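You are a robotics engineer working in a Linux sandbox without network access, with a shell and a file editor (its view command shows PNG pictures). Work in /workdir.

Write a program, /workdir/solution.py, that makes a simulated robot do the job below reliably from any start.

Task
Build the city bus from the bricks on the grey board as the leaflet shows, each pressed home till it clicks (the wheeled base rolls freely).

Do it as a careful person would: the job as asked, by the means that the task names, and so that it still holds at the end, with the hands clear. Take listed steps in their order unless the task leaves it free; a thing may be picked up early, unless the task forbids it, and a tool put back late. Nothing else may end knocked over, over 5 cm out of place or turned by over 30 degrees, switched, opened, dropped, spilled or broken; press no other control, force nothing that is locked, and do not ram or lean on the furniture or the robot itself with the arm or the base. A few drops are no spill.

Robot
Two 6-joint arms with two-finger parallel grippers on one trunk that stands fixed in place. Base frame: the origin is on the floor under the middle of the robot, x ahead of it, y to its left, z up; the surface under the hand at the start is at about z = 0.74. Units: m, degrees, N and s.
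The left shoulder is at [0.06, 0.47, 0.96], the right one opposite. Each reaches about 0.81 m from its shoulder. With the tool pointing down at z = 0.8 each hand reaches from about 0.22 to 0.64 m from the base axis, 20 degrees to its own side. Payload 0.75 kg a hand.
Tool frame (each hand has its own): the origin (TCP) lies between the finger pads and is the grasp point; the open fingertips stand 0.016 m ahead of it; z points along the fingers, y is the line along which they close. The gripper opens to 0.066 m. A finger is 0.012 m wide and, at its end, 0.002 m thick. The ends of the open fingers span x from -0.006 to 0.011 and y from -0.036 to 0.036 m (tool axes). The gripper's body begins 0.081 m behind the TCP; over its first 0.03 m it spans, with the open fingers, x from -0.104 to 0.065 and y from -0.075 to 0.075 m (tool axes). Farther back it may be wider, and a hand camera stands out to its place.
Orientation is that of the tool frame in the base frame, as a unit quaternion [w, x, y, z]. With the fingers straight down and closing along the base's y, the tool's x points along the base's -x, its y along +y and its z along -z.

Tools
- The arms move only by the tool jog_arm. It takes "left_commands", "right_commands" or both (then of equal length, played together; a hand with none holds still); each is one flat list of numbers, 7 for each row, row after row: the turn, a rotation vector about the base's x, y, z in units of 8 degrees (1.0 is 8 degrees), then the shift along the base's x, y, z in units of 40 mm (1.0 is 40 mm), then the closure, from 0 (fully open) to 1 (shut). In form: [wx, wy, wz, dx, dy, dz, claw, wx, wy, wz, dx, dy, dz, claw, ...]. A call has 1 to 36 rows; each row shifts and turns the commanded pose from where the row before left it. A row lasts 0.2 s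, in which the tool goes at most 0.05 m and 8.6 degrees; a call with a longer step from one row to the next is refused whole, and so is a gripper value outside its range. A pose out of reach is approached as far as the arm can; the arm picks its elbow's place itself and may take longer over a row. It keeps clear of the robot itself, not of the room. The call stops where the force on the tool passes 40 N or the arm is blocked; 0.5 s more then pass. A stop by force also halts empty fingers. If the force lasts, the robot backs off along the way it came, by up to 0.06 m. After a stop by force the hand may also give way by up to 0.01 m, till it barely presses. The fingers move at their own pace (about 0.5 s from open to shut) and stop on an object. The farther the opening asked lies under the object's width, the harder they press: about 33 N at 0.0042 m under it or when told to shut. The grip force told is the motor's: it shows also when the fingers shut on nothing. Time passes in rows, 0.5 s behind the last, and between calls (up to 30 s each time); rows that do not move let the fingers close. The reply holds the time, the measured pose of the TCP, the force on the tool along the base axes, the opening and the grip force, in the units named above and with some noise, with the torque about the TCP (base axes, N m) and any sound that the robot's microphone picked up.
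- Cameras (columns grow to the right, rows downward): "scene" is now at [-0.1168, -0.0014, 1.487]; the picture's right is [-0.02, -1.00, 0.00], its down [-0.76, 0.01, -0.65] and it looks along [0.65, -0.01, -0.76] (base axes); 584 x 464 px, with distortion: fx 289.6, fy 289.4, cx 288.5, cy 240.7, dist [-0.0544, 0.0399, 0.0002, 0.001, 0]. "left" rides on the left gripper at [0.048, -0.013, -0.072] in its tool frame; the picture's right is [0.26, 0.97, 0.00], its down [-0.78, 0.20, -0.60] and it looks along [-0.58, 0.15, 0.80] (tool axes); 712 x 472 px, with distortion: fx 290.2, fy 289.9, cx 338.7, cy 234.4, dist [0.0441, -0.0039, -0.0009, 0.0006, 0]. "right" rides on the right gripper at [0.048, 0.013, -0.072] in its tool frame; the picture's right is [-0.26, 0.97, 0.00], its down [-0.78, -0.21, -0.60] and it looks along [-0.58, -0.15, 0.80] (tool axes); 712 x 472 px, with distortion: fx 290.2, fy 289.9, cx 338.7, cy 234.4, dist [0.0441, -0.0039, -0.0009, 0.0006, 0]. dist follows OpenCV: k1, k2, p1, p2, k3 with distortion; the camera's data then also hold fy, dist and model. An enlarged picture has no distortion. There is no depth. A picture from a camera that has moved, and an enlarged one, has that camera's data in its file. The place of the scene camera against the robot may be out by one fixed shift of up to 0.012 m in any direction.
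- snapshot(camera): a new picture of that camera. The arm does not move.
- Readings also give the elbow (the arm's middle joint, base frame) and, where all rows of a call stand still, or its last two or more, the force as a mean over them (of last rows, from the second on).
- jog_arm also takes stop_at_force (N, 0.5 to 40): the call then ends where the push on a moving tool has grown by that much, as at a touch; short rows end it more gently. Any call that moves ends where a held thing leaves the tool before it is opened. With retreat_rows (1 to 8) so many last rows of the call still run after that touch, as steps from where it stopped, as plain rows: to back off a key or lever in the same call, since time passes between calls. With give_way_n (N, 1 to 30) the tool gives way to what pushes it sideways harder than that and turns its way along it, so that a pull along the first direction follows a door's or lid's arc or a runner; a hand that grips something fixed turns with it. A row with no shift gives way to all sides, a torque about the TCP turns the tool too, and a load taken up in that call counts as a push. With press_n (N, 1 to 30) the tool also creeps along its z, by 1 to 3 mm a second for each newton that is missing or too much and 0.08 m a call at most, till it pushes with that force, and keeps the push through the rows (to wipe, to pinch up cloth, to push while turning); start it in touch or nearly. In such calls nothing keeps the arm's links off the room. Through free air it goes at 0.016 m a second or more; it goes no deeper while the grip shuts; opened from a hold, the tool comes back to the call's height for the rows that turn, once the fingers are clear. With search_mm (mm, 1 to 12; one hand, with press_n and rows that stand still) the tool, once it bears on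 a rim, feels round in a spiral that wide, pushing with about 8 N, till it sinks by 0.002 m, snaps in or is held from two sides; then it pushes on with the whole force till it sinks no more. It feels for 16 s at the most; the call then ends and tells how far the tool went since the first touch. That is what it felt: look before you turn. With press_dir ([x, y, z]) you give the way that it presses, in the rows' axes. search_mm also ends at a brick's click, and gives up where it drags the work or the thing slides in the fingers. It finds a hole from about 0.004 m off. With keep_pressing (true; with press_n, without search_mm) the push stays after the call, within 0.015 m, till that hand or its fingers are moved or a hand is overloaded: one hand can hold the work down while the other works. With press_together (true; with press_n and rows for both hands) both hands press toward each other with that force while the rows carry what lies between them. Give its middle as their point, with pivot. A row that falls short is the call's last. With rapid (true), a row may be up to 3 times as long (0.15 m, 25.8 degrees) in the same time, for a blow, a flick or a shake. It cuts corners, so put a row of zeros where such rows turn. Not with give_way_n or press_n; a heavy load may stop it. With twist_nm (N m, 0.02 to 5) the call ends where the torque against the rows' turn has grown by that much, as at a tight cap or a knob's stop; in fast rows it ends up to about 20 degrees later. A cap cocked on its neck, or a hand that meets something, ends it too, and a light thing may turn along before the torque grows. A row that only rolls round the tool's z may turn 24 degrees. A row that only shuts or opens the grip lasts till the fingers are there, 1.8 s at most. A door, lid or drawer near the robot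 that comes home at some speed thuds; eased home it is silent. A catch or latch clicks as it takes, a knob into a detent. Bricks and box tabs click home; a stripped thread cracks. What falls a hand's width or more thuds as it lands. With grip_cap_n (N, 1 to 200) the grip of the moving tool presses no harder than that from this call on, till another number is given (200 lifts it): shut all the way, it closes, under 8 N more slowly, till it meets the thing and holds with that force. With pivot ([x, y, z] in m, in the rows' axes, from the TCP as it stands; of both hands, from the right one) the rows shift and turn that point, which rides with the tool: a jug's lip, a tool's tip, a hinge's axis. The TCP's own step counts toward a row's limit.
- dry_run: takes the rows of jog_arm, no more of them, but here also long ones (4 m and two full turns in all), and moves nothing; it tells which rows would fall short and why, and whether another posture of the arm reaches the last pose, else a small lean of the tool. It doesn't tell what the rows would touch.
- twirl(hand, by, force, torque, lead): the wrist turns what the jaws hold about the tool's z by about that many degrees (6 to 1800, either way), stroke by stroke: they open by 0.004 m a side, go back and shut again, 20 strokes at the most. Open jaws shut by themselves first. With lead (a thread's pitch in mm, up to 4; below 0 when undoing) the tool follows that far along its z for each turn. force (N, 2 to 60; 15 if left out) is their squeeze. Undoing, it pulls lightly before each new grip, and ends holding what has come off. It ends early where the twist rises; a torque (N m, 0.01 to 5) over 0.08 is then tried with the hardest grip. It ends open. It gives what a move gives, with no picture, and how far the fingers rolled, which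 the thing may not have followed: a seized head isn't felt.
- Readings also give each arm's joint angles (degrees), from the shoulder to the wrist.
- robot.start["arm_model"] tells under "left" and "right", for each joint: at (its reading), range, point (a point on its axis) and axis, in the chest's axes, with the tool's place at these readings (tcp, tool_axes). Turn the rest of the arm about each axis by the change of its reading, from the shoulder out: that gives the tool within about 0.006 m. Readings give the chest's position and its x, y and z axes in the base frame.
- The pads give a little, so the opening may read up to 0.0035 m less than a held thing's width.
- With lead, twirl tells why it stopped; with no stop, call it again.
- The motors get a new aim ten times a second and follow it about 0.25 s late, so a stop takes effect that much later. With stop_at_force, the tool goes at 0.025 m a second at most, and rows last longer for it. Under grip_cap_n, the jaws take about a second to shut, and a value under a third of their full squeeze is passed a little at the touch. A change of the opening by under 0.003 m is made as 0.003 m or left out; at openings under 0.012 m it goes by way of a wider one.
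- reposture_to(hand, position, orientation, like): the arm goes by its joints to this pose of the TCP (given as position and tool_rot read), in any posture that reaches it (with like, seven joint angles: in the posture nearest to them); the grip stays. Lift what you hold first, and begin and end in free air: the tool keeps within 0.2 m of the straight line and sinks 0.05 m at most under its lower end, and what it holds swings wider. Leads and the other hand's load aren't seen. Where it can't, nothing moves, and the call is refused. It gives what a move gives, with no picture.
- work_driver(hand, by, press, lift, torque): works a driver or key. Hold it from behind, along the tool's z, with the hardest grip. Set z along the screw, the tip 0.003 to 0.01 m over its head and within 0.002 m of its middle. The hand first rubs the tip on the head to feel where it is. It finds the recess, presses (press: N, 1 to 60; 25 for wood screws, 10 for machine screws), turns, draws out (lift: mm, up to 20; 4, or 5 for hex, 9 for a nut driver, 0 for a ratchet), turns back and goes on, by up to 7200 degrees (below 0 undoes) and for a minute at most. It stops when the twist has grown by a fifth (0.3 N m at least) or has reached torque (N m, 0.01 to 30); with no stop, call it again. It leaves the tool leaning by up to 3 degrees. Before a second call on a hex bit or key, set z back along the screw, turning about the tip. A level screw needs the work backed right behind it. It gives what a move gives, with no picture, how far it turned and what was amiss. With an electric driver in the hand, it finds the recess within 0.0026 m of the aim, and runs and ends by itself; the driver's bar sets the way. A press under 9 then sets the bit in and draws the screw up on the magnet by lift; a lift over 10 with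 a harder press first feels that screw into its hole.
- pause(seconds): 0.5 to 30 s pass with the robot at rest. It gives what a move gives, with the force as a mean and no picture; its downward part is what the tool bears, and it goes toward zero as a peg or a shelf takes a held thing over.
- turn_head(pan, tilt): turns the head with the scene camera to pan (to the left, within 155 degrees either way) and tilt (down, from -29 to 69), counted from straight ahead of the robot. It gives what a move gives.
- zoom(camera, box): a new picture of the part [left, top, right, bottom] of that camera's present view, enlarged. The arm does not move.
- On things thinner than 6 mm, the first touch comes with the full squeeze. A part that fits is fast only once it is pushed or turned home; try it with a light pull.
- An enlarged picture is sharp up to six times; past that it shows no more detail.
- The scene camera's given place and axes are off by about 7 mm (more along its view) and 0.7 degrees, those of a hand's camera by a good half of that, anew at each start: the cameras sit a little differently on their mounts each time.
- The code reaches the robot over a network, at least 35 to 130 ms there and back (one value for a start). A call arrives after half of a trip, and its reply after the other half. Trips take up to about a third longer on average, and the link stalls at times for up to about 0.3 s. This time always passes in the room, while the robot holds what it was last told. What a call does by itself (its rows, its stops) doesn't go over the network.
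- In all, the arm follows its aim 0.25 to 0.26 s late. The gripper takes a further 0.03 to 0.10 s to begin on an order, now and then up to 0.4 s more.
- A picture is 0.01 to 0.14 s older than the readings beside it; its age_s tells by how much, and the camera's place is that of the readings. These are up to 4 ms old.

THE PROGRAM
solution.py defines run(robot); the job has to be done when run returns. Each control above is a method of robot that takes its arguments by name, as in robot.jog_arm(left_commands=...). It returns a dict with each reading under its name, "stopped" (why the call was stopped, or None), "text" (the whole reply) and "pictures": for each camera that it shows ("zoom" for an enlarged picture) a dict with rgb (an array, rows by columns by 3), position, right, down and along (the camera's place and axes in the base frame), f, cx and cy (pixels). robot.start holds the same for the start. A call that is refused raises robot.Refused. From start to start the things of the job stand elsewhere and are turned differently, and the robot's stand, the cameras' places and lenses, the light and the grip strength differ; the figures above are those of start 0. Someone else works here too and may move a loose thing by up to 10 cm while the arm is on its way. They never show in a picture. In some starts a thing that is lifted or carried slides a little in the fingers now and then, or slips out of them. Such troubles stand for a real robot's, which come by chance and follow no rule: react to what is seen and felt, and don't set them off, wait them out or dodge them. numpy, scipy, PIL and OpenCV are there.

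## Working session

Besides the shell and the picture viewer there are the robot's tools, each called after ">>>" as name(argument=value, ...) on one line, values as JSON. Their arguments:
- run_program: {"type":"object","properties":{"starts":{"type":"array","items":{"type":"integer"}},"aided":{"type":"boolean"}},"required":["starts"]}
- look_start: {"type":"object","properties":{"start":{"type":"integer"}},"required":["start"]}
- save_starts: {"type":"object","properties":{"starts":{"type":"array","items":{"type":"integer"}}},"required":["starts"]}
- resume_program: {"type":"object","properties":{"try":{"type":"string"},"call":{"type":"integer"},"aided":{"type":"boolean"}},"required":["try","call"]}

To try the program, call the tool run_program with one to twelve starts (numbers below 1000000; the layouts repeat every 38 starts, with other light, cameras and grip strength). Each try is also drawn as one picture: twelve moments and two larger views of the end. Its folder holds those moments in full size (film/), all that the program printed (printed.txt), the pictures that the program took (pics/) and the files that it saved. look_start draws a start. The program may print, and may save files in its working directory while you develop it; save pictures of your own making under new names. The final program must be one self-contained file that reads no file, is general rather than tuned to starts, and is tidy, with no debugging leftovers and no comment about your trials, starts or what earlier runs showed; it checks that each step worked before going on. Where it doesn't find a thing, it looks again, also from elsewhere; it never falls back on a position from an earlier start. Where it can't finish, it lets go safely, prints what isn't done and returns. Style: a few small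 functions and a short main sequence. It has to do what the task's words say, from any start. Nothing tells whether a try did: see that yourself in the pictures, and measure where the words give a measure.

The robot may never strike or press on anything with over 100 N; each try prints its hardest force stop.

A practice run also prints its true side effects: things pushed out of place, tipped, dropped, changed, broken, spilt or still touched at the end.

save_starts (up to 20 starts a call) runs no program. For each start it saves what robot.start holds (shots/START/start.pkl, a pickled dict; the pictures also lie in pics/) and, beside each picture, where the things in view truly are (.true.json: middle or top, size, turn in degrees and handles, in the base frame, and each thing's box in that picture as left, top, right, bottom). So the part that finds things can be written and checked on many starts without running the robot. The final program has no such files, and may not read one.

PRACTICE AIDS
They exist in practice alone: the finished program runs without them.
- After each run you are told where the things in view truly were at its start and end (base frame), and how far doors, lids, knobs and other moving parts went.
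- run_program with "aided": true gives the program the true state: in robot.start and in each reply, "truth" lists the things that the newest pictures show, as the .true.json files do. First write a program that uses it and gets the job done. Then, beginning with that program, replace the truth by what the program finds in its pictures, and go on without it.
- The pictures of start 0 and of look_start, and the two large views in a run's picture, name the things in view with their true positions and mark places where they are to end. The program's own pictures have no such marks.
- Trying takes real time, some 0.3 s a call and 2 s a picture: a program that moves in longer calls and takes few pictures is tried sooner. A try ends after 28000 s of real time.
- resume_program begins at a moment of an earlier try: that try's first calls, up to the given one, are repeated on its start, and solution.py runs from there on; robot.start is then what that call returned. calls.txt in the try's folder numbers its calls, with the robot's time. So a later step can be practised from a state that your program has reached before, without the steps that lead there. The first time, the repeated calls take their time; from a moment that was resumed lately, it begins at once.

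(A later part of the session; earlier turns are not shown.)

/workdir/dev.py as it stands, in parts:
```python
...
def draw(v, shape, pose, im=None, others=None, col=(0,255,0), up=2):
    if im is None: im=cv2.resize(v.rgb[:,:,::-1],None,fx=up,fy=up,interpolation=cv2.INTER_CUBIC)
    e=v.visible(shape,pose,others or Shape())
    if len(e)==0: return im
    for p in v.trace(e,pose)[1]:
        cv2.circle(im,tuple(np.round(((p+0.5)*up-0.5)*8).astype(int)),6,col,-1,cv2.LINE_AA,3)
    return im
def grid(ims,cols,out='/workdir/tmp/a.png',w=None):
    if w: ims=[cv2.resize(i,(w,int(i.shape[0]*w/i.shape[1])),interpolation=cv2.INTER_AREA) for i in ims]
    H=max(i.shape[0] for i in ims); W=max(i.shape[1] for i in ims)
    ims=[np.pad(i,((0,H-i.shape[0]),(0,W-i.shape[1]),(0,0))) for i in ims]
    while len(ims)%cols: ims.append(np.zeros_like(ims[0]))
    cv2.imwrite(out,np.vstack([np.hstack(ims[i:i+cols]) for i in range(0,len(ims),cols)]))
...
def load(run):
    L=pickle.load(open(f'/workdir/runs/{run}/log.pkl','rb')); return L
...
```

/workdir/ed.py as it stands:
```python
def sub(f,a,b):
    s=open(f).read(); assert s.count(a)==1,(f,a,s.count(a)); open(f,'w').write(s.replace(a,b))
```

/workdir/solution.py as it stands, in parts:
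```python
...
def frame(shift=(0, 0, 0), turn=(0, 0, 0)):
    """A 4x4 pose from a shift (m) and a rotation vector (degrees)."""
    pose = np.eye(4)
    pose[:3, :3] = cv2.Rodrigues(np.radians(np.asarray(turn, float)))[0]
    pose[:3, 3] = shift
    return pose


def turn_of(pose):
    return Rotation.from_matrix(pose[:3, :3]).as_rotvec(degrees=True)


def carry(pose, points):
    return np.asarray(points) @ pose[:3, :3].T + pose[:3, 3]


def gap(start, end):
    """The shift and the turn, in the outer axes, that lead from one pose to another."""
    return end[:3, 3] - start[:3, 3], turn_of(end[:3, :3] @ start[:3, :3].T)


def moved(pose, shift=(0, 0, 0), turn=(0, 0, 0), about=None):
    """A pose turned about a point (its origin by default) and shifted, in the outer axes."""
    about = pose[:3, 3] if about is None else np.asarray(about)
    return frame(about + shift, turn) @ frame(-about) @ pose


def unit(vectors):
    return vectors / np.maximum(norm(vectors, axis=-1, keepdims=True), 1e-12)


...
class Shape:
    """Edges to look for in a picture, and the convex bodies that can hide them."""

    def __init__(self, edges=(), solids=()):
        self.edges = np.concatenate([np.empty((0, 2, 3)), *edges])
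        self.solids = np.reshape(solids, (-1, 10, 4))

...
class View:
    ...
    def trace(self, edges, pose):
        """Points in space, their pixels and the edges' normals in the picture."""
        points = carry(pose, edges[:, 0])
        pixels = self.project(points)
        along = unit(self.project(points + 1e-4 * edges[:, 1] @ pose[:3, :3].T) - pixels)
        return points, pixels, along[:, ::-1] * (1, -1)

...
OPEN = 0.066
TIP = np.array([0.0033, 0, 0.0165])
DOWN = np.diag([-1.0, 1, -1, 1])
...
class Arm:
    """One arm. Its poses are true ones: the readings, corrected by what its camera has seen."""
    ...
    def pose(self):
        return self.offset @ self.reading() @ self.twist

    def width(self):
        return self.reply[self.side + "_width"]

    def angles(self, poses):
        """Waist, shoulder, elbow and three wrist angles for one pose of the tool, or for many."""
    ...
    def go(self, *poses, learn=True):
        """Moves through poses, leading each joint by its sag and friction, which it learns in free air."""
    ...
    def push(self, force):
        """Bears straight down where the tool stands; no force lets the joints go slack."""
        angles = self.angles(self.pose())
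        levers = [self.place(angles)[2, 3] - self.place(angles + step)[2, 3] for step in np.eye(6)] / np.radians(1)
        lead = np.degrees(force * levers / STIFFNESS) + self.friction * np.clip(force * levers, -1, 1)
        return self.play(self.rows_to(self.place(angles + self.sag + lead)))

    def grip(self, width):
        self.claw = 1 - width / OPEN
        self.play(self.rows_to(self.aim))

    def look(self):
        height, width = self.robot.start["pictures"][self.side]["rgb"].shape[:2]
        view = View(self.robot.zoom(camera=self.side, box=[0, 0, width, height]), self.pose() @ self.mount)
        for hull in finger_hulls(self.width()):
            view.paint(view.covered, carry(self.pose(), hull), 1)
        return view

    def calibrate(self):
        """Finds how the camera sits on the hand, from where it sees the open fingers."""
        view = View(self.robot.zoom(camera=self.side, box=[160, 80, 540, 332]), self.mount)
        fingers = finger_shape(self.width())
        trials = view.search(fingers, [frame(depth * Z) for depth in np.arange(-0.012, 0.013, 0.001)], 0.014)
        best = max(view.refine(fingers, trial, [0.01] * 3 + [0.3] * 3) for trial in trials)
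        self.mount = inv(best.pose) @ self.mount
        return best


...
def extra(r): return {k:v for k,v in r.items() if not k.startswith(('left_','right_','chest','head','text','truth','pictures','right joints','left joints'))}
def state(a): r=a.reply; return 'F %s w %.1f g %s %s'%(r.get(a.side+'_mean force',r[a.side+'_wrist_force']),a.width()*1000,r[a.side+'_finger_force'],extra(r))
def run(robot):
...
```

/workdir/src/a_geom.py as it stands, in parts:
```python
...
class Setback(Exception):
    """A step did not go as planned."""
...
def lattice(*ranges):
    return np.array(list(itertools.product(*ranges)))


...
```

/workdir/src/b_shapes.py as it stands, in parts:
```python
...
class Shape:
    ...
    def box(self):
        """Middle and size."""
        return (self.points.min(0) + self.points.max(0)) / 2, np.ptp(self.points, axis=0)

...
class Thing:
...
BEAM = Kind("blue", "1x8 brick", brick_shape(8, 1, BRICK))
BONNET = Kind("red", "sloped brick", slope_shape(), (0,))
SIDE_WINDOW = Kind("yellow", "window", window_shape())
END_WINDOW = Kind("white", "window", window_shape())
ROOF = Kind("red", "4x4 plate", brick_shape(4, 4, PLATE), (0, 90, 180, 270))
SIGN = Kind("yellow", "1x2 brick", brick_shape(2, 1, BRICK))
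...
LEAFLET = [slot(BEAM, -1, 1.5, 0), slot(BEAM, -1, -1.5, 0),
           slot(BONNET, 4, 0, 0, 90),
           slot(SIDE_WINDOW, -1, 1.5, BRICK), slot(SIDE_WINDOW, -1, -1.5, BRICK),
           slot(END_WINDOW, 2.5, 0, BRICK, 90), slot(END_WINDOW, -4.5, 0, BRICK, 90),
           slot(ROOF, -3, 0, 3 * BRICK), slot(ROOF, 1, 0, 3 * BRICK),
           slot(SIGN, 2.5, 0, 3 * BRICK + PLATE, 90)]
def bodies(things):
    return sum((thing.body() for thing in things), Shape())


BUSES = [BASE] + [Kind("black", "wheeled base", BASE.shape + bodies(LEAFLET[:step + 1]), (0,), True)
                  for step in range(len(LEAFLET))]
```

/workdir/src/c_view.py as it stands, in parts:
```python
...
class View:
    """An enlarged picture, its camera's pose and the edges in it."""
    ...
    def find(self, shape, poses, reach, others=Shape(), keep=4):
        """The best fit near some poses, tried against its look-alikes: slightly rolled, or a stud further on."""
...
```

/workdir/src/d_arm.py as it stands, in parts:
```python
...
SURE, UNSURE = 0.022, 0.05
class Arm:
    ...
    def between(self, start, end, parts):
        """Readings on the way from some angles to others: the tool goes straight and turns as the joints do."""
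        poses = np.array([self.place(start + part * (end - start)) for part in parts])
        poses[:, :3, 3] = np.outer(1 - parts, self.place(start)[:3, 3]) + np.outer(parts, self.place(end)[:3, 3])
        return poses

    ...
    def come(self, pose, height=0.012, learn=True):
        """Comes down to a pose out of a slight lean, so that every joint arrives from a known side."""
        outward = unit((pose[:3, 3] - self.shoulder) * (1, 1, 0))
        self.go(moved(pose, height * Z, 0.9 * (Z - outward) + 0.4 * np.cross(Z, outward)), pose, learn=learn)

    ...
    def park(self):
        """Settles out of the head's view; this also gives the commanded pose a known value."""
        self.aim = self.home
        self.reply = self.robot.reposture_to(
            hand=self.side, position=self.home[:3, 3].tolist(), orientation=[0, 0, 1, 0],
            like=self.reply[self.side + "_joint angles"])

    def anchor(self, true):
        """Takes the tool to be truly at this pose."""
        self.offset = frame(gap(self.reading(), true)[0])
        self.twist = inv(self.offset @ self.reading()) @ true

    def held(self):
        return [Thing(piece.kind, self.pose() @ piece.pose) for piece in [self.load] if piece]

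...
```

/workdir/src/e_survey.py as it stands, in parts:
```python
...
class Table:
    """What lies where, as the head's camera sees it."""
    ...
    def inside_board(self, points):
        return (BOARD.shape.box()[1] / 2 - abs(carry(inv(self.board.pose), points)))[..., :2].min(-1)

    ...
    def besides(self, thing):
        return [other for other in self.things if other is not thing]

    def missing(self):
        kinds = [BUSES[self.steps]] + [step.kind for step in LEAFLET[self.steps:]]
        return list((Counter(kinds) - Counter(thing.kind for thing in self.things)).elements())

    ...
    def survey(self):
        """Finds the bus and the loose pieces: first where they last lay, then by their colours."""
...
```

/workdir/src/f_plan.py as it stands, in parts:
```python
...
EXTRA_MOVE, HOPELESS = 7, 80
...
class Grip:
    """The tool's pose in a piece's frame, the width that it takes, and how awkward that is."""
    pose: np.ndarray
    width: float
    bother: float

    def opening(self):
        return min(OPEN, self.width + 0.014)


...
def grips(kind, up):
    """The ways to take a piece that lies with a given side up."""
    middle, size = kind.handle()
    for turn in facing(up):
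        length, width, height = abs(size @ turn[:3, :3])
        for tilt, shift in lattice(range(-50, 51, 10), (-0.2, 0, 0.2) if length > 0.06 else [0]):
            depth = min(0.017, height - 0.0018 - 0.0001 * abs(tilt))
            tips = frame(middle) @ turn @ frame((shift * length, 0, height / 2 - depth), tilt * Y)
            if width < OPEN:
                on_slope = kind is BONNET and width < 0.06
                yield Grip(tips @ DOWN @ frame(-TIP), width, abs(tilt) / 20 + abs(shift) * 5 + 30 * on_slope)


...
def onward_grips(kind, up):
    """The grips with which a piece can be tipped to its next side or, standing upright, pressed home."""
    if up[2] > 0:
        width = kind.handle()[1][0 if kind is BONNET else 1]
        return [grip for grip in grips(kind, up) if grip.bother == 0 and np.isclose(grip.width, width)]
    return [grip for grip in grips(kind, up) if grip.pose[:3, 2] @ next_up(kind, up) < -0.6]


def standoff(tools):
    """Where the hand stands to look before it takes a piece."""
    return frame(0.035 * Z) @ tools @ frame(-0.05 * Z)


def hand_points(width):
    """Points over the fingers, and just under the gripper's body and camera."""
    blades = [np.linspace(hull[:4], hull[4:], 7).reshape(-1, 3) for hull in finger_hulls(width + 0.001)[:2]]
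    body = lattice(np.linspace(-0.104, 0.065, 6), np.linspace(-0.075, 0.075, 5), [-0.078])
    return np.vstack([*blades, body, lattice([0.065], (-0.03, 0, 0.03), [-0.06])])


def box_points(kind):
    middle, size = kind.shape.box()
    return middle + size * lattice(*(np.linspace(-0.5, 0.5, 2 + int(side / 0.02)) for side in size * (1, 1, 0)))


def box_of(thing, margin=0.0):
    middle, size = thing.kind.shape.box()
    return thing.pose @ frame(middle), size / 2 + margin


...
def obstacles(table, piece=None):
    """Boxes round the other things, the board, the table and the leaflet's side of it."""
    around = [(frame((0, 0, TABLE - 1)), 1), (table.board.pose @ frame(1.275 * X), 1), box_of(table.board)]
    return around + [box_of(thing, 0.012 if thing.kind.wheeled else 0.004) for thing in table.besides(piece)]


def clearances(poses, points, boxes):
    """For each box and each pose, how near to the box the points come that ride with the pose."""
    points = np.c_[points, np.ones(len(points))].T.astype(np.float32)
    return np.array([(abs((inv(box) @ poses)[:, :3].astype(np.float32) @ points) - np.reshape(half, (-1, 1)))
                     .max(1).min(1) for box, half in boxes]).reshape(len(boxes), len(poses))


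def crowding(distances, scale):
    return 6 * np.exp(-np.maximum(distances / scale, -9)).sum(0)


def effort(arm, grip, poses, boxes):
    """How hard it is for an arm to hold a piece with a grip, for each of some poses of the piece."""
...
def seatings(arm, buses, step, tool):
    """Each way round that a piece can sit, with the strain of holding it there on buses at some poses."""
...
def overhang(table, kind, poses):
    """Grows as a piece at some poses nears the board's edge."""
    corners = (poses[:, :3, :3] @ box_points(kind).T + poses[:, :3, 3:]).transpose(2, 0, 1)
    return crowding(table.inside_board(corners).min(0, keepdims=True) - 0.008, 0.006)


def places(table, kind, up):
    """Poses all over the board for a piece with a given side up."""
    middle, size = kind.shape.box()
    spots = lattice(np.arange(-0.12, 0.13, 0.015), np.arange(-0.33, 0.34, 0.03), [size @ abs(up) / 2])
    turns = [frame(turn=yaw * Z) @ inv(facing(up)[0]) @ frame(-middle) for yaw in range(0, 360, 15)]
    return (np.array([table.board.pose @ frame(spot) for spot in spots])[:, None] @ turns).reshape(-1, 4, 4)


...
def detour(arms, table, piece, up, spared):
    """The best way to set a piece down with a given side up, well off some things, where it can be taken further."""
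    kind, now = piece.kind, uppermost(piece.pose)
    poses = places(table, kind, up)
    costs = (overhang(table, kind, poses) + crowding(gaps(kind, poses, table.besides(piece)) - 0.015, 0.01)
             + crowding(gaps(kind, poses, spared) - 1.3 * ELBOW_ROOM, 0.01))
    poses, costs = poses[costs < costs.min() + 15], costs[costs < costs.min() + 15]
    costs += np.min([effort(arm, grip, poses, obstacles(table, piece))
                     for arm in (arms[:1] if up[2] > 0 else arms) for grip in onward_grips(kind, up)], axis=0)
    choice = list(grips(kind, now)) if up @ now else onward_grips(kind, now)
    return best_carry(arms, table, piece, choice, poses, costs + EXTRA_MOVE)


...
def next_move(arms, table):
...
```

View /workdir/tmp/c.png

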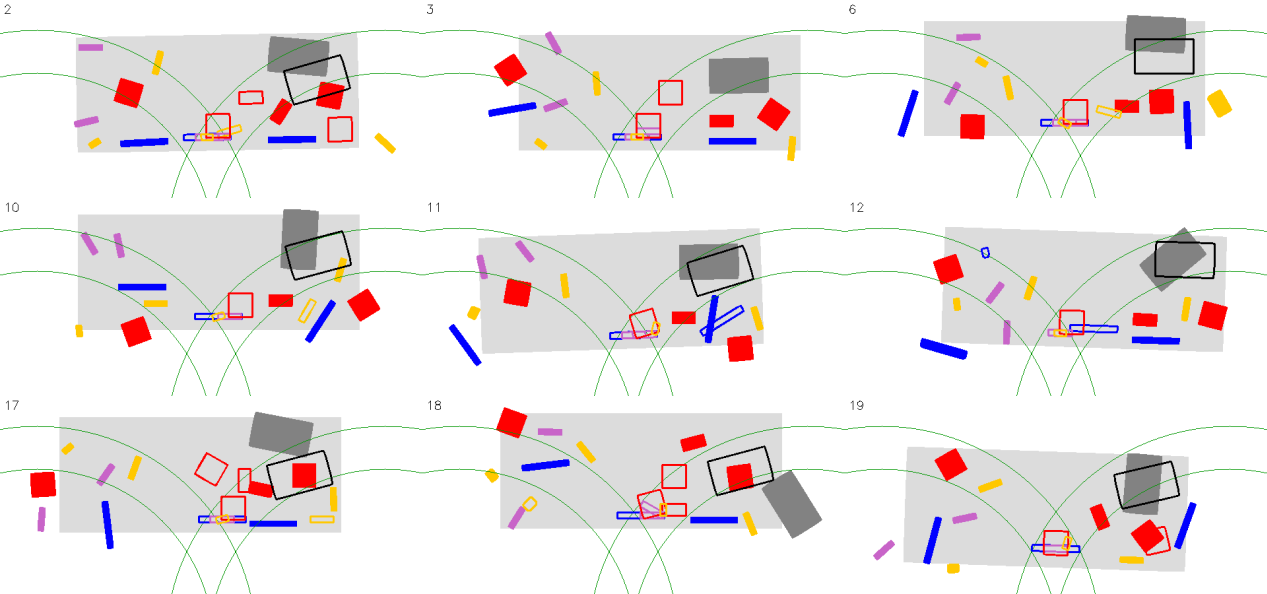

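```bash
cd /workdir; python - <<'EOF'
from ed import sub
f='src/f_plan.py'
sub(f,'''    corners = (poses[:, :3, :3] @ box_points(kind).T + poses[:, :3, 3:]).transpose(2, 0, 1)
    return crowding(table.inside_board(corners).min(0, keepdims=True) - 0.008, 0.006)
''','''    inside = table.inside_board((poses[:, :3, :3] @ box_points(kind).T + poses[:, :3, 3:]).transpose(2, 0, 1))
    on, beside = (crowding(side.min(0, keepdims=True) - 0.008, 0.006) for side in (inside, -inside))
    return on if kind.wheeled else np.minimum(on, beside + 4)
''')
sub(f,'''    """Poses all over the board for a piece with a given side up."""
    middle, size = kind.shape.box()
    spots = lattice(np.arange(-0.12, 0.13, 0.015), np.arange(-0.33, 0.34, 0.03), [size @ abs(up) / 2])
''','''    """Poses all over the board, and just beside it, for a piece with a given side up."""
    middle, size = kind.shape.box()
    spots = lattice(np.arange(-0.12, 0.13, 0.015), np.arange(-0.45, 0.46, 0.03), [size @ abs(up) / 2])
    spots[abs(spots[:, 1]) > BOARD.shape.box()[1][1] / 2, 2] -= BOARD_HEIGHT
''')
sub(f,'''    costs += np.min([effort(arm, grip, poses, obstacles(table, piece))
                     for arm in (arms[:1] if up[2] > 0 else arms) for grip in onward_grips(kind, up)], axis=0)''','''    costs += np.min([effort(arm, grip, poses, obstacles(table, piece)) + 2 * EXTRA_MOVE * arms.index(arm)
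                     for arm in (arms[:1] if now[2] > 0 else arms) for grip in onward_grips(kind, up)], axis=0)''')
EOF
cat > src/g_skills.py <<'EOF'
# ---------------------------------------------------------------- handling

def travel(arm, table, goal):
    """Moves to a pose, lifting the hand and its load no higher than the things on the way require."""
    start, boxes = arm.pose(), [box_of(thing) for thing in table.things + [table.board]]
    points = np.vstack([hand_points(arm.width())] + [carry(load.pose, box_points(load.kind)) for load in [arm.load] if load])
    for level in np.arange(min(start[2, 3], goal[2, 3]), TABLE + 0.3, 0.01):
        ends = [moved(pose, max(level - pose[2, 3], 0) * Z) for pose in (start, goal)]
        way = arm.offset @ arm.between(*arm.angles(np.array(ends)), np.linspace(0, 1, 25)) @ arm.twist
        if clearances(way, points, boxes).min() > 0.018:
            break
    arm.go(*[end for end, pose in zip(ends, (start, goal)) if end[2, 3] > pose[2, 3] + 0.002], goal)


def locate(view, thing, reach, others, guesses=()):
    fit = view.find(thing.kind.shape, [thing.pose, *guesses], reach, bodies(others))
    if fit.score < FOUND - 0.1:
        raise Setback(f"{thing.kind} is not where it was")
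    return fit.pose


def sight(arm, table, thing):
    """Finds a thing with the hand's camera and takes the arm's bearings from it."""
    reach, arm.doubt = arm.doubt, UNSURE
    guesses = [moved(thing.pose, rise * Z, yaw * Z) for rise, yaw in lattice((-0.012, 0, 0.012), (-4, 0, 4))]
    seen = locate(arm.look(), thing, reach, table.besides(thing) + arm.held(), guesses)
    shift, turn = gap(seen, thing.pose)
    if norm(shift) > reach or norm(turn) > 12:
        raise Setback(f"{thing.kind} is not where it was")
    arm.anchor(thing.pose @ inv(seen) @ arm.pose())
    arm.doubt = SURE


def watch(arm, table, thing=None):
    """Measures anew how the load sits in the fingers and where a thing stands."""
    view = arm.look()
    for piece in arm.held():
        arm.load.pose = inv(arm.pose()) @ locate(view, piece, 0.006, table.things)
    if thing:
        thing.pose = locate(view, thing, 0.01, table.besides(thing) + arm.held())


def hover(arm, table, thing, aim, height):
    """Comes to rest at a height above an aim, which follows what the camera sees."""
    for _ in range(4):
        arm.come(moved(aim(), height * Z))
        watch(arm, table, thing)
        shift, turn = gap(arm.pose(), moved(aim(), height * Z))
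        if norm(shift * (1, 1, 0.6)) < 0.0016 and norm(turn) < 1.5:
            return


def pick(arm, table, piece, grip):
    """Lowers the fingers round a piece, shuts them and lifts it."""
    def aim():
        return piece.pose @ grip.pose

    arm.claw = 1 - grip.opening() / OPEN
    travel(arm, table, standoff(aim()))
    sight(arm, table, piece)
    height = grip.depth + 0.006
    for _ in range(6):
        hover(arm, table, piece, aim, height)
        arm.come(aim(), height, learn=False)
        watch(arm, table, piece)
        if all(abs(gap(aim(), arm.pose())[0]) < (0.004, 0.004, grip.depth / 5)):
            break
    else:
        raise Setback(f"the fingers do not get round {piece.kind}")
    arm.grip(0)
    if abs(arm.width() - grip.width) > 0.005:
        raise Setback(f"the fingers missed {piece.kind}")
    arm.load = Thing(piece.kind, inv(arm.pose()) @ piece.pose)
    table.things.remove(piece)
    arm.go(moved(arm.pose(), 0.028 * Z))
    watch(arm, table)


def let_go(arm, table, opening):
    """Opens the fingers without any push on the load, and draws them off it."""
    arm.push(0)
    table.things += arm.held()
    arm.load = None
    arm.grip(opening)
    arm.go(moved(arm.pose(), 0.03 * Z))


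def put(arm, table, place, opening):
    """Lowers the load to a place until the table bears it."""
    tool = place @ inv(arm.load.pose)
    travel(arm, table, moved(tool, 0.035 * Z))
    arm.go(moved(tool, 0.018 * Z))
    watch(arm, table)
    tool = place @ inv(arm.load.pose)
    for height in np.arange(0.006, -0.025, -0.004):
        before = arm.pose()[2, 3]
        arm.go(moved(tool, height * Z), learn=False)
        if arm.pose()[2, 3] > max(before - 0.0015, tool[2, 3] + height + 0.003):
            break
    let_go(arm, table, opening)


def misfit(arm, bus, seat):
    """How far the load's corners are beside their place on the bus, and how far above it."""
    corners = box_points(arm.load.kind) * (1, 1, 0)
    errors = carry(inv(bus.pose @ seat) @ arm.held()[0].pose, corners) - corners
    return abs(errors[:, :2]).max(), errors[:, 2].mean()


def press(arm):
    """Pushes ever harder until the load clicks home."""
    for force in (12, 17, 22, 26, 30, 34):
        if not arm.clicked:
            arm.push(force)


def attach(arm, table, opening):
    """Sets the load on its studs and presses it home."""
    def aim():
        return bus.pose @ seat @ inv(arm.load.pose)

    bus, step = table.bus(), LEAFLET[table.steps]
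    _, seat = min(seatings(arm, bus.pose, step, inv(arm.load.pose)), key=lambda seating: seating[0])
    travel(arm, table, moved(aim(), 0.05 * Z))
    sight(arm, table, bus)
    arm.clicked = False
    for _ in range(8):
        hover(arm, table, bus, aim, 0.012)
        arm.come(moved(aim(), 0.001 * Z), learn=False)
        arm.push(6)
        watch(arm, table, bus)
        if misfit(arm, bus, seat)[0] < 0.001:
            press(arm)
            watch(arm, table, bus)
        if arm.clicked:
            break
        arm.push(0)
    else:
        raise Setback(f"{step.kind} does not go onto its studs")
    table.steps += 1
    bus.kind, arm.load = BUSES[table.steps], None
    let_go(arm, table, opening)
    watch(arm, table, bus)


EOF
cat > src/h_main.py <<'EOF'
# ---------------------------------------------------------------- the job

def withdraw(arm, table):
    travel(arm, table, arm.offset @ arm.home @ arm.twist)
    arm.park()


def carry_out(move, table):
    """Makes one move; whatever happens, the piece ends on the bus or the table, and the arm parked."""
    arm, opening = move.arm, move.grip.opening()
    try:
        pick(arm, table, move.piece, move.grip)
        if move.place is None:
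            attach(arm, table, opening)
        else:
            put(arm, table, move.place, opening)
    except Setback as setback:
        print(f"Setback: {setback}.")
        if arm.load and arm.width() > 0.005:
            put(arm, table, move.piece.pose, opening)
        else:
            let_go(arm, table, opening)
    withdraw(arm, table)


def run(robot):
    arms = [Arm(robot, side) for side in ("right", "left")]
    for arm in arms:
        arm.park()
        arm.calibrate()
    table = Table(robot)
    for _ in range(30):
        table.survey()
        if table.steps == len(LEAFLET):
            print("The bus is built.")
            return
        carry_out(next_move(arms, table), table)
EOF
python - <<'EOF'
from ed import sub
f='src/f_plan.py'
sub(f,"the width that it takes, and how awkward that is.","the width and depth that it takes, and how awkward that is.")
sub(f,"    width: float\n","    width: float\n    depth: float\n")
sub(f,"frame(-TIP), width, abs","frame(-TIP), width, depth, abs")
EOF
cat > exp/dbg.py <<'EOF'


# ---- development logging
import pickle, time, traceback
np.set_printoptions(precision=1, suppress=True, linewidth=220)
_LOG=[]; _TXT=open('trace.txt','w'); _N=[0]; _T0=time.time(); _PK=open('log.pkl','wb'); _TR=[None]
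def say(*a): print('[%d]'%_N[0],*a,file=_TXT,flush=True)
def mm(T): return '%s%s'%(T[:3,3]*1000,turn_of(T))
class _Robot:
    def __init__(s,r): s.r=r; s.start=r.start; s.Refused=r.Refused
    def __getattr__(s,n):
        def f(**k):
            r=getattr(s.r,n)(**k); _N[0]+=1
            if r.get('truth'): _TR[0]=r['truth']
            if r.get('stopped') or r.get('heard'): say('   !!',n,r.get('stopped'),r.get('heard'))
            return r
        return f
_KINDS=[*BUSES,BEAM,BONNET,SIDE_WINDOW,END_WINDOW,ROOF,SIGN]
def _wrap(owner,name,before=None,after=None):
    f=getattr(owner,name) if owner else globals()[name]
    def g(*a,**k):
        if before: before(*a,**k)
        r=f(*a,**k)
        if after: after(r,*a,**k)
        return r
    setattr(owner,name,g) if owner else globals().__setitem__(name,g)
def _view(r,v,*a,**k): v.n=_N[0]; v.kept=[]
_wrap(View,'__init__',after=_view)
def _found(r,v,shape,poses,reach,others=Shape(),keep=4):
    k=[i for i,x in enumerate(_KINDS) if x.shape is shape]
    if not k: return
    if not v.kept: pickle.dump(('view',v.n,dict(png=cv2.imencode('.png',v.rgb)[1],f=v.focal,middle=v.middle,camera=v.camera,covered=cv2.imencode('.png',v.covered)[1],truth=_TR[0])),_PK); v.kept.append(1)
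    pickle.dump(('fit',v.n,dict(kind=k[0],start=poses[0],reach=reach,pose=r.pose,score=r.score,merit=r.merit,others=getattr(others,'src',[]))),_PK); _PK.flush()
    say('      fit',_KINDS[k[0]].colour,'%.2f/%.0f'%(r.score,r.merit),mm(inv(poses[0])@r.pose))
_wrap(View,'find',after=_found)
def _bodies(r,things): r.src=[(_KINDS.index(t.kind),t.pose) for t in things]
_wrap(None,'bodies',after=_bodies)
def _rtz(a,d):
    o=unit((a.pose()[:3,3]-a.shoulder)*(1,1,0)); return np.array([o,np.cross(Z,o),Z])@d
def _F(a): return 'F%s w%.1f'%(_rtz(a,a.reply[a.side+'_wrist_force']),a.width()*1000)
_wrap(Arm,'go',after=lambda r,a,*p,learn=True,**k:say('    go' if learn else '    GO',_rtz(a,gap(p[-1],a.pose())[0]*1000),_rtz(a,gap(p[-1],a.pose())[1]),_F(a)))
_P=[0]
_wrap(Arm,'push',before=lambda a,*f,**k:_P.__setitem__(0,a.pose()),after=lambda r,a,*f,**k:say('    push',f[0],_rtz(a,gap(_P[0],a.pose())[0]*1000),_F(a)))
_wrap(Arm,'grip',after=lambda r,a,w:say('    grip %.0f'%(w*1000),_F(a),a.reply[a.side+'_finger_force']))
_wrap(Arm,'anchor',after=lambda r,a,t:say('   anchor',a.offset[:3,3]*1000,turn_of(a.twist),'q',a.angles(a.pose()).round(),'sag',a.sag,'fr',a.friction.round(2).tolist()))
_wrap(Arm,'calibrate',after=lambda r,a:say('calib',a.side,mm(r.pose),'%.2f'%r.score))
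_wrap(None,'misfit',after=lambda r,a,b,s:say('   misfit',np.array(r)*1000,mm(inv(b.pose@s)@a.held()[0].pose),'hold',mm(inv(a.load.pose)@frame(TIP)@DOWN)))
def _move(m,t):
    say('MOVE step',t.steps,m.arm.side,m.piece.kind,'cost %.0f'%m.cost,'at',mm(m.piece.pose),'to',None if m.place is None else mm(m.place),'w%.0f'%(m.grip.width*1000),'bother %.1f'%m.grip.bother,'t%.0f cpu%.0f'%(time.time()-_T0,time.process_time()))
_wrap(None,'carry_out',before=_move)
for _n in('pick','put','attach','press','let_go','withdraw'): _wrap(None,_n,before=lambda *a,_n=_n,**k:say(' ',_n))
_wrap(Table,'survey',after=lambda r,t,*a:say('survey missing',[str(k) for k in t.missing()]))
_wrap(Setback,'__init__',before=lambda s,*a:say('SETBACK',*a))
_run=run
def run(robot):
    try: _run(_Robot(robot))
    except Exception: say(traceback.format_exc()); print(traceback.format_exc())
    print('calls',_N[0],'real %.0f cpu %.0f'%(time.time()-_T0,time.process_time())); _PK.close(); _TXT.close()
EOF
cat > mk.sh <<'EOF'
#!/bin/bash
cd /workdir; cat src/*.py "$@" > solution.py; python -c "exec(open('/workdir/solution.py').read())" && wc -l solution.py; rm -f trace.txt log.pkl
EOF
chmod +x mk.sh; ./mk.sh exp/dbg.py; python tmp/t10.py tmp/c.png 17 18 12
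```

```text
1154 solution.py
17 14s Rred>:28 Ryel>:18 Rred>:39 Rbla>t30:52 Rblu:8 Lblu>t10:25 Rblu:9 Rred:11 Ryel:7 Lyel>t10:20 Ryel:8 Lwhi>t10:20 Rwhi:8 Lwhi>t10:20 Rwhi:8 Rred:15 Lred>t40:40 Rred:17 Lyel>t10:25 Ryel:9
18 14s Rred>:41 Rbla>:42 Rblu:8 Lblu>t10:26 Rblu:10 Rred>t10:33 Rred:12 Ryel:7 Lyel>t20:25 Ryel:8 Lwhi>t20:21 Rwhi:8 Lwhi>t20:25 Rwhi:8 Rred:15 Lred>t30:41 Rred:17 Lyel>:58 Ryel>t40:29 Ryel:8
12 17s Rbla>:47 Rblu:8 Lblu>t40:33 Rblu>t40:24 Rblu:9 Rred:12 Ryel:7 Lyel>t10:20 Ryel:8 Lwhi>t10:19 Rwhi:8 Lwhi>t10:19 Rwhi:8 Rred:17 Lred>t20:39 Rred:16 Lyel>:23 Ryel:9
```

```bash
cd /workdir; cat > exp/lim.py <<'EOF'
_S=[0]
def _lim(*a):
    if _S[0]>=3: raise RuntimeError('enough setbacks')
_wrap(Setback,'__init__',before=lambda s,*a:_S.__setitem__(0,_S[0]+1)); _wrap(None,'carry_out',before=_lim)
EOF
./mk.sh exp/dbg.py exp/lim.py
```

```text
1158 solution.py
```

>>> run_program(starts=[8], aided=true)

```text
start 8: the program ran to its end; ended at 860 s after 539 calls; force stops 0; side effects: bus is still touched; picture: runs/013_start8/film.png
truly, at the start (base frame, m): black wheeled base middle [0.527, -0.419, 0.764], turned -128.0 degrees; blue one-by-eight brick middle [0.303, -0.318, 0.758], turned -90.0 degrees; blue one-by-eight brick middle [0.458, 0.084, 0.758], turned 101.0 degrees; red two-by-four sloped brick middle [0.373, -0.286, 0.758], turned 43.0 degrees; yellow one-by-four window frame middle [0.374, -0.382, 0.767], turned 154.0 degrees; yellow one-by-four window frame middle [0.404, 0.034, 0.767], turned -71.0 degrees; white one-by-four window frame middle [0.331, 0.312, 0.761], turned 32.0 degrees; white one-by-four window frame middle [0.419, 0.295, 0.761], turned -65.0 degrees; red four-by-four building plate middle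 [0.498, 0.256, 0.751], turned -79.0 degrees; red four-by-four building plate middle [0.368, -0.518, 0.749], turned -86.0 degrees; yellow one-by-two brick middle [0.533, 0.121, 0.758], turned -75.0 degrees; building board middle [0.435, -0.12, 0.743], turned -90.0 degrees; toy wheel middle [0.535, -0.343, 0.76], turned to 0.0 degrees (shut 0.0, open 360.0); toy wheel middle [0.455, -0.446, 0.76], turned to 0.0 degrees (shut 0.0, open 360.0)
truly, at the end (base frame, m): black wheeled base middle [0.438, -0.23, 0.764], turned 137.0 degrees; blue one-by-eight brick middle [0.41, -0.237, 0.79], turned 137.0 degrees; yellow one-by-four window frame middle [0.41, -0.237, 0.819], turned -43.0 degrees; white one-by-four window frame middle [0.467, -0.258, 0.819], turned -133.0 degrees; white one-by-four window frame middle [0.386, -0.181, 0.819], turned -133.0 degrees; red four-by-four building plate middle [0.303, 0.007, 0.772], turned -88.0 degrees; yellow one-by-two brick middle [0.533, 0.121, 0.758], turned -75.0 degrees; building board middle [0.435, -0.12, 0.743], turned -90.0 degrees; toy wheel middle [0.363, -0.215, 0.76], turned to -38.6 degrees (shut 0.0, open 360.0)
truly, parts that move: toy wheel turns from 0 (shut) to 360 (open) degrees: 0 at the start, 0 to 0 on the way, 0 at the end; toy wheel turns from 0 (shut) to 360 (open) degrees: 0 at the start, 0 to 0 on the way, 0 at the end; toy wheel turns from 0 (shut) to 360 (open) degrees: 0 at the start, 0 to 0 on the way, 0 at the end; toy wheel turns from 0 (shut) to 360 (open) degrees: 0 at the start, 0 to 0 on the way, 0 at the end; toy wheel turns from 0 (shut) to 360 (open) degrees: 0 at the start, 0 to 0 on the way, 0 at the end; toy wheel turns from 0 (shut) to 360 (open) degrees: -3.2 at the start, -3.2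 to -3.2 on the way, -3.2 at the end; toy wheel turns from 0 (shut) to 360 (open) degrees: 0.1 at the start, 0.1 to 0.1 on the way, 0.1 at the end; toy wheel turns from 0 (shut) to 360 (open) degrees: -3.3 at the start, -3.3 to -3.3 on the way, -3.3 at the end
Setback: the red 4x4 plate is not where it was.
Traceback (most recent call last):
  File "solution.py", line 1073, in carry_out
    attach(arm, table, opening)
    ~~~~~~^^^^^^^^^^^^^^^^^^^^^
  File "solution.py", line 1119, in g
    r=f(*a,**k)
  File "solution.py", line 1048, in attach
    watch(arm, table, bus)
    ~~~~~^^^^^^^^^^^^^^^^^
  File "solution.py", line 952, in watch
    arm.load.pose = inv(arm.pose()) @ locate(view, piece, 0.006, table.things)
                                      ~~~~~~^^^^^^^^^^^^^^^^^^^^^^^^^^^^^^^^^^
  File "solution.py", line 932, in locate
    raise Setback(f"{thing.kind} is not where it was")
<run_path>.Setback: the red 4x4 plate is not where it was

During handling of the above exception, another exception occurred:

Traceback (most recent call last):
  File "solution.py", line 1152, in run
    try: _run(_Robot(robot))
         ~~~~^^^^^^^^^^^^^^^
  File "solution.py", line 1096, in run
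    carry_out(next_move(arms, table), table)
    ~~~~~~~~~^^^^^^^^^^^^^^^^^^^^^^^^^^^^^^^
  File "solution.py", line 1119, in g
    r=f(*a,**k)
  File "solution.py", line 1119, in g
    r=f(*a,**k)
  File "solution.py", line 1079, in carry_out
    put(arm, table, move.piece.pose, opening)
    ~~~^^^^^^^^^^^^^^^^^^^^^^^^^^^^^^^^^^^^^^
  File "solution.py", line 1119, in g
    r=f(*a,**k)
  File "solution.py", line 1007, in put
    watch(arm, table)
    ~~~~~^^^^^^^^^^^^
  File "solution.py", line 952, in watch
    arm.load.pose = inv(arm.pose()) @ locate(view, piece, 0.006, table.things)
                                      ~~~~~~^^^^^^^^^^^^^^^^^^^^^^^^^^^^^^^^^^
  File "solution.py", line 932, in locate
    raise Setback(f"{thing.kind} is not where it was")
<run_path>.Setback: the red 4x4 plate is not where it was

calls 539 real 1268 cpu 187
```

```bash
cd /workdir; grep -E 'MOVE|misfit|SETBACK|!!|missing \[.+\]|calib' runs/013_start8/trace.txt | cut -c1-170 | sed -E 's/ +/ /g'
```

```text
[2] calib right [ 4.5 -1.6 -6.6][-0.1 0.1 -0.1] 0.94
[4] calib left [ 3.5 0.4 -3.4][-0. 0.1 0.1] 0.95
[21] MOVE step 0 right the black wheeled base cost 41 at [ 521.3 -428.8 745.8][-0. -0. 52.2] to [ 436.8 -185.9 746.1][ 0.1 -0.2 -44.9] w64 bother 0.0 t68 cpu43
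[47] MOVE step 0 right the blue 1x8 brick cost 9 at [ 297.4 -327.4 746. ][-0. 0. 89.5] to None w16 bother 0.0 t128 cpu50
[69] misfit [0.4 3.5] [ 0.1 -0. 3.5][-0.3 0.3 0.3] hold [-0.2 -0. 5.8][-0. 0.2 -0.1]
[72] !! jog_arm None click
[84] MOVE step 1 left the blue 1x8 brick cost 23 at [450.2 72.2 746. ][ -0. -0. 101.6] to [286.6 -6.1 745.6][-0.2 -0.2 90.1] w16 bother 0.0 t201 cpu57
[116] MOVE step 1 right the blue 1x8 brick cost 9 at [278.4 -8.7 746. ][-0. 0. 89.5] to None w16 bother 0.0 t258 cpu63
[140] misfit [2. 4.8] [-0.5 -1.1 4.8][-1.2 -0.6 0.8] hold [ 1.1 -0.2 6.3][-1.7 0.5 -0.6]
[146] misfit [2.4 4.7] [-0.2 -1.7 4.7][-1. -0.7 0.6] hold [ 1. -0.1 6.3][-1.2 1.3 -0.7]
[152] misfit [0.4 3.6] [0.4 0.2 3.6][-0.6 0. 0. ] hold [ 1. -0. 6.3][-0.7 1.6 -0.6]
[157] !! jog_arm None click
[169] MOVE step 2 right the red sloped brick cost 12 at [ 366.9 -295.4 746. ][ -0. 0. 132.5] to None w64 bother 0.0 t381 cpu75
[191] misfit [0.3 3.4] [ 0.2 -0.2 3.4][-0.6 -0.2 0.2] hold [-0. -1.9 6.1][ -3.4 -3.5 -90.1]
[194] !! jog_arm None click
[206] MOVE step 3 right the yellow window cost 7 at [ 368.5 -391.7 746. ][ -0. 0. 153.8] to None w16 bother 0.0 t456 cpu84
[225] misfit [0.2 2.4] [-0.1 -0.2 2.4][0.7 0.4 0. ] hold [ 0.9 -0.2 24.7][ 0.6 -2.2 -179.9]
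[227] !! jog_arm None click
[239] MOVE step 4 left the yellow window cost 18 at [397. 22.3 746. ][ -0. -0. -71.6] to [286.6 -6.1 745.6][ 0.2 -0.2 -89.9] w16 bother 0.0 t522 cpu93
[267] MOVE step 4 right the yellow window cost 8 at [287.9 -7.5 746.8][ 0.1 -0.7 -89.9] to None w16 bother 0.0 t570 cpu97
[285] misfit [0.6 3.5] [-0. 0.5 3.5][ 0.8 0.1 -0.1] hold [ 1.4 -0.2 23.8][ 0.1 0.7 180. ]
[287] !! jog_arm None click
[299] MOVE step 5 left the white window cost 18 at [321.7 295.9 740. ][-0. 0. 32.3] to [286.6 -6.1 745.6][ 0.2 -0.2 -89.9] w16 bother 0.0 t640 cpu106
[328] MOVE step 5 right the white window cost 8 at [287.1 -1.6 746. ][ 0. -0. -90.] to None w16 bother 0.0 t691 cpu111
[344] misfit [0.7 2.9] [-0.1 0.1 2.9][-1.3 -3. 1. ] hold [-0.3 0.1 24.1][ 5.2 -1. 179.5]
[345] !! jog_arm None click
[357] MOVE step 6 left the white window cost 18 at [410.1 279.8 740. ][ -0. 0. 114.9] to [286.6 -6.1 745.6][-0.2 -0.2 90.1] w16 bother 0.0 t760 cpu122
[385] MOVE step 6 right the white window cost 8 at [287. -6.6 744.9][-0.4 -0.2 90.1] to None w16 bother 0.0 t813 cpu128
[401] misfit [0.8 1.6] [-0.2 0.8 1.6][0.1 0.7 0.2] hold [-2.2 0.2 23. ][ 1.4 -0.8 -0.1]
[402] !! jog_arm None click
[414] MOVE step 7 right the red 4x4 plate cost 13 at [ 362.9 -527. 743.6][ 6.5 -0.4 4.4] to None w64 bother 0.0 t892 cpu141
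[439] misfit [0.6 4.4] [ 0.3 -0.4 4.4][-0.8 -0.1 0.4] hold [0.1 1.2 1.4][ 0.6 0.7 -90.6]
[441] !! jog_arm None pop
[443] !! jog_arm None click, click
[455] MOVE step 8 left the red 4x4 plate cost 38 at [489. 241.9 746. ][ -0. -0. -78.6] to [301.6 -6.1 745.6][ 0.2 -0.2 -89.9] w64 bother 0.0 t1005 cpu156
[480] MOVE step 8 right the red 4x4 plate cost 14 at [301.9 -7.4 747.3][ -0. -0.4 -89.9] to None w64 bother 0.0 t1049 cpu161
[504] misfit [ 1.6 -2. ] [ 1.2 -0.2 -2. ][-0.7 -6.9 0.3] hold [ 0.6 -0.1 1.1][ -0.1 0.1 180. ]
[516] misfit [ 1.5 -1.8] [ 1.2 -0.2 -1.8][-0.7 -6.5 0.1] hold [ 0.6 -0.1 1.1][ -0.4 -0. -180. ]
[528] misfit [ 0.9 -0.5] [ 0.8 -0. -0.5][-0.1 -4.3 -0. ] hold [ 0.6 -0.1 1.1][ -0.4 -0.1 -180. ]
[535] SETBACK the red 4x4 plate is not where it was
[539] SETBACK the red 4x4 plate is not where it was
```

View /workdir/runs/013_start8/film.png

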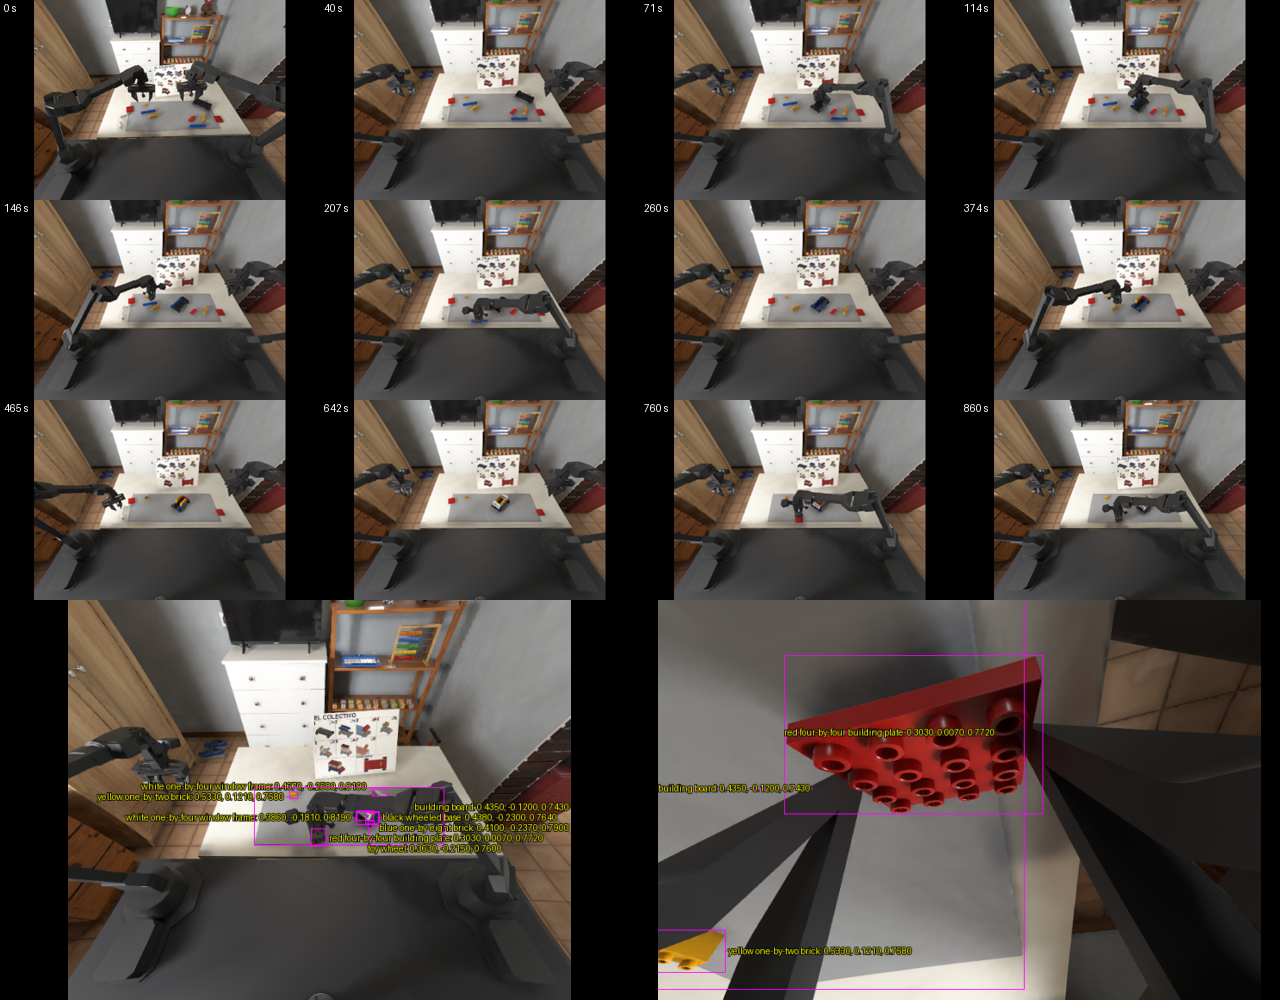

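```bash
cd /workdir; cat >> dev.py <<'EOF'
KINDS=[*BUSES,BEAM,BONNET,SIDE_WINDOW,END_WINDOW,ROOF,SIGN]
def rundir(run): return glob.glob(f'/workdir/runs/{run}*')[0] if 'start' not in run else f'/workdir/runs/{run}'
def readlog(run):
    V={}; f=open(rundir(run)+'/log.pkl','rb')
    while 1:
        try: t,n,d=pickle.load(f)
        except Exception: return V
        if t=='view': V[n]=d; d['fits']=[]
        else: V[n]['fits'].append(d)
def view_of(l):
    v=View({'pictures':{'zoom':dict(rgb=cv2.imdecode(l['png'],1),f=l['f'],cx=l['middle'][0],cy=l['middle'][1])}},l['camera']); v.covered=cv2.imdecode(l['covered'],0); return v
def others_of(f): return bodies([Thing(KINDS[k],p) for k,p in f['others']])
def mm(T): return '%s%s'%((T[:3,3]*1000).round(1),turn_of(T).round(1))
EOF
cat > see.py <<'EOF'
# see.py run cols width raw|fit n...
exec(open('/workdir/dev.py').read())
V=readlog(sys.argv[1]); ims=[]; ns=[]
for a in sys.argv[5:]:
    lo,hi=(a.split('-')*2)[:2]; ns+=[n for n in V if int(lo)<=n<=int(hi)]
for n in ns:
    v=view_of(V[n]); im=cv2.resize(v.rgb[:,:,::-1],None,fx=2,fy=2,interpolation=cv2.INTER_CUBIC); im=np.uint8(255*(im/255.)**.7)
    if sys.argv[4]=='fit':
        for i,f in enumerate(V[n]['fits']): draw(v,KINDS[f['kind']].shape,f['pose'],im,others_of(f),[(0,255,0),(255,255,0),(255,0,255)][i%3])
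    cv2.putText(im,str(n),(10,60),0,2,(0,255,255),4); ims.append(im)
grid(ims,int(sys.argv[2]),w=int(sys.argv[3])); print(ns)
EOF
cat > tr.sh <<'EOF'
#!/bin/bash
# tr.sh run from to
awk -v a=$2 -v b=$3 '{n=substr($1,2)+0; if(n>=a&&n<=b)print}' /workdir/runs/$1/trace.txt | sed -E 's/ +/ /g; s/\[ /[/g; s/ \]/]/g' | cut -c1-170
EOF
chmod +x tr.sh; python see.py 013 4 480 raw 401-407 432-450 497-504 528-535; ./tr.sh 013_start8 414 450
```

```text
[401, 403, 407, 432, 434, 436, 439, 444, 448, 497, 499, 501, 504, 528, 535]
[414] fit black 0.77/1241 [3.9 1.5 -5.6][0.2 -0.7 0.2]
[414] survey missing []
[414] MOVE step 7 right the red 4x4 plate cost 13 at [362.9 -527. 743.6][6.5 -0.4 4.4] to None w64 bother 0.0 t892 cpu141
[414] pick
[415] go [3.4 -0.9 0.4] [-0.2 -0. -0.] F[-0.4 0.6 3.9] w66.0
[416] fit red 0.74/321 [0.4 1.9 -1.1][1.4 0.5 -0.8]
[416] anchor [-6.1 -10.7 0.5] [1.9 0.3 -2.9] q [-14. -72. 116. 7. 46. 69.] sag [0. -0.7 -0.4 0.1 -0. -0.] fr [0.11, 0.52, 0.47, 0.12, 0.32, 0.14]
[417] go [1.4 -0. 0.3] [0. -0. 0.1] F[1.2 0.5 5.] w66.0
[418] fit red 0.83/379 [-0.6 -4.1 1.2][1.3 0.2 -0.5]
[419] go [-0.1 -0.2 -0.2] [-0.2 0.2 0.1] F[0.8 -0.7 4.6] w66.0
[420] fit red 0.81/367 [0.3 0.3 0.2][-0. -0.2 0.1]
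[421] GO [0.5 0.4 0.2] [-0.1 -0.1 0.2] F[1.7 -0.4 4.7] w66.0
[422] fit red 0.84/377 [-0.2 -1.4 0.][-0.2 0.1 -0.1]
[423] grip 0 F[3. -0.3 8.] w62.8 32.5
[424] go [1.2 0.1 0.1] [-0. -0.3 0.1] F[-0.3 -0.7 -9.4] w62.8
[425] fit red 0.83/363 [0.7 0.2 0.1][0.1 -0.3 0.5]
[425] attach
[427] go [-0.4 0.3 -0.5] [0.2 0. -0.] F[-13. 0.2 -0.1] w62.8
[428] fit black 0.74/214 [-8.4 9.5 -1.1][3.7 2.2 1.1]
[428] anchor [-3.4 -11. 0.1] [-1.8 2.6 -1.7] q [42. -50. 68. 0. 74. -91.] sag [-0. -0.8 -0.3 0.2 -0. -0.1] fr [0.12, 0.51, 0.52, 0.2, 0.37, 0.2]
[429] go [-0.4 0.7 -0.9] [0.1 0.1 0.3] F[1.5 -0.3 3.5] w62.8
[430] fit red 0.82/357 [0.1 0. 0.2][0.1 -0.2 -0.]
[430] fit black 0.75/155 [1.5 1. 1.][0.1 -0.2 -0.4]
[431] go [-0.4 1. -1.2] [0.4 0.1 -0.] F[1.1 -0.9 4.3] w62.8
[432] fit red 0.82/361 [0. 0. 0.][0. 0. -0.]
[432] fit black 0.77/156 [15.9 -0.5 -0.3][-0.2 0.1 -0.]
[433] go [-0.3 -0.2 -1.1] [-0.3 -0. 0.5] F[2. 0.2 4.] w62.8
[434] fit red 0.82/354 [-0. -0. 0.][-0. 0. -0.]
[434] fit black 0.75/184 [-15.6 0.5 -0.3][0.1 -0.1 0.3]
[435] go [-0.7 -0. -0.7] [0.2 0.1 0.1] F[1.8 0.4 4.8] w62.8
[436] fit red 0.82/360 [0. 0. -0.][0. -0. 0.]
[436] fit black 0.76/159 [-0.5 -0.2 0.3][-0. 0.1 -0.2]
[437] GO [-0.6 0.4 3.4] [-0.1 0. 0.3] F[-2. -0.9 9.9] w62.8
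[438] push 6 [0. 0. -0.1] F[0.6 0. 8.1] w62.8
[439] fit red 0.82/357 [-0. -0.1 0.1][-0.7 0. 0.]
[439] fit black 0.75/148 [-0.1 -0.4 -0.1][-0. -0. -0.1]
[439] misfit [0.6 4.4] [0.3 -0.4 4.4][-0.8 -0.1 0.4] hold [0.1 1.2 1.4][0.6 0.7 -90.6]
[439] press
[440] push 12 [-0.1 -0.1 -0.3] F[2.5 -0.3 16.6] w62.8
[441] !! jog_arm None pop
[441] push 17 [0.6 -0.1 -1.6] F[10.2 0.5 19.1] w62.8
[442] push 22 [0. -0.1 -1.] F[5.6 0. 23.3] w62.8
[443] !! jog_arm None click, click
[443] push 26 [0. -0.3 -2.3] F[9. 1. 25.7] w62.8
[444] fit red 0.82/356 [0. -0. 1.][0.6 -0.6 -0.3]
[444] fit black 0.79/157 [0.6 0. -0.1][-0.1 -0.1 -0.1]
[444] let_go
[445] push 0 [-0. -0.4 0.2] F[-4.4 -0.6 1.1] w62.8
[446] grip 66 F[5. -0.4 1.8] w66.0 0.1
[447] go [-0.6 -0.3 -4.1] [-0.1 0.8 0.] F[1.8 -0.9 -7.6] w66.0
[448] fit black 0.78/524 [-0.6 -0.3 0.5][-0.1 0.1 0.1]
[448] withdraw
[449] go [-2.9 -0.2 1.] [0. -0.5 0.3] F[3.6 -0.7 -3.2] w66.0
```

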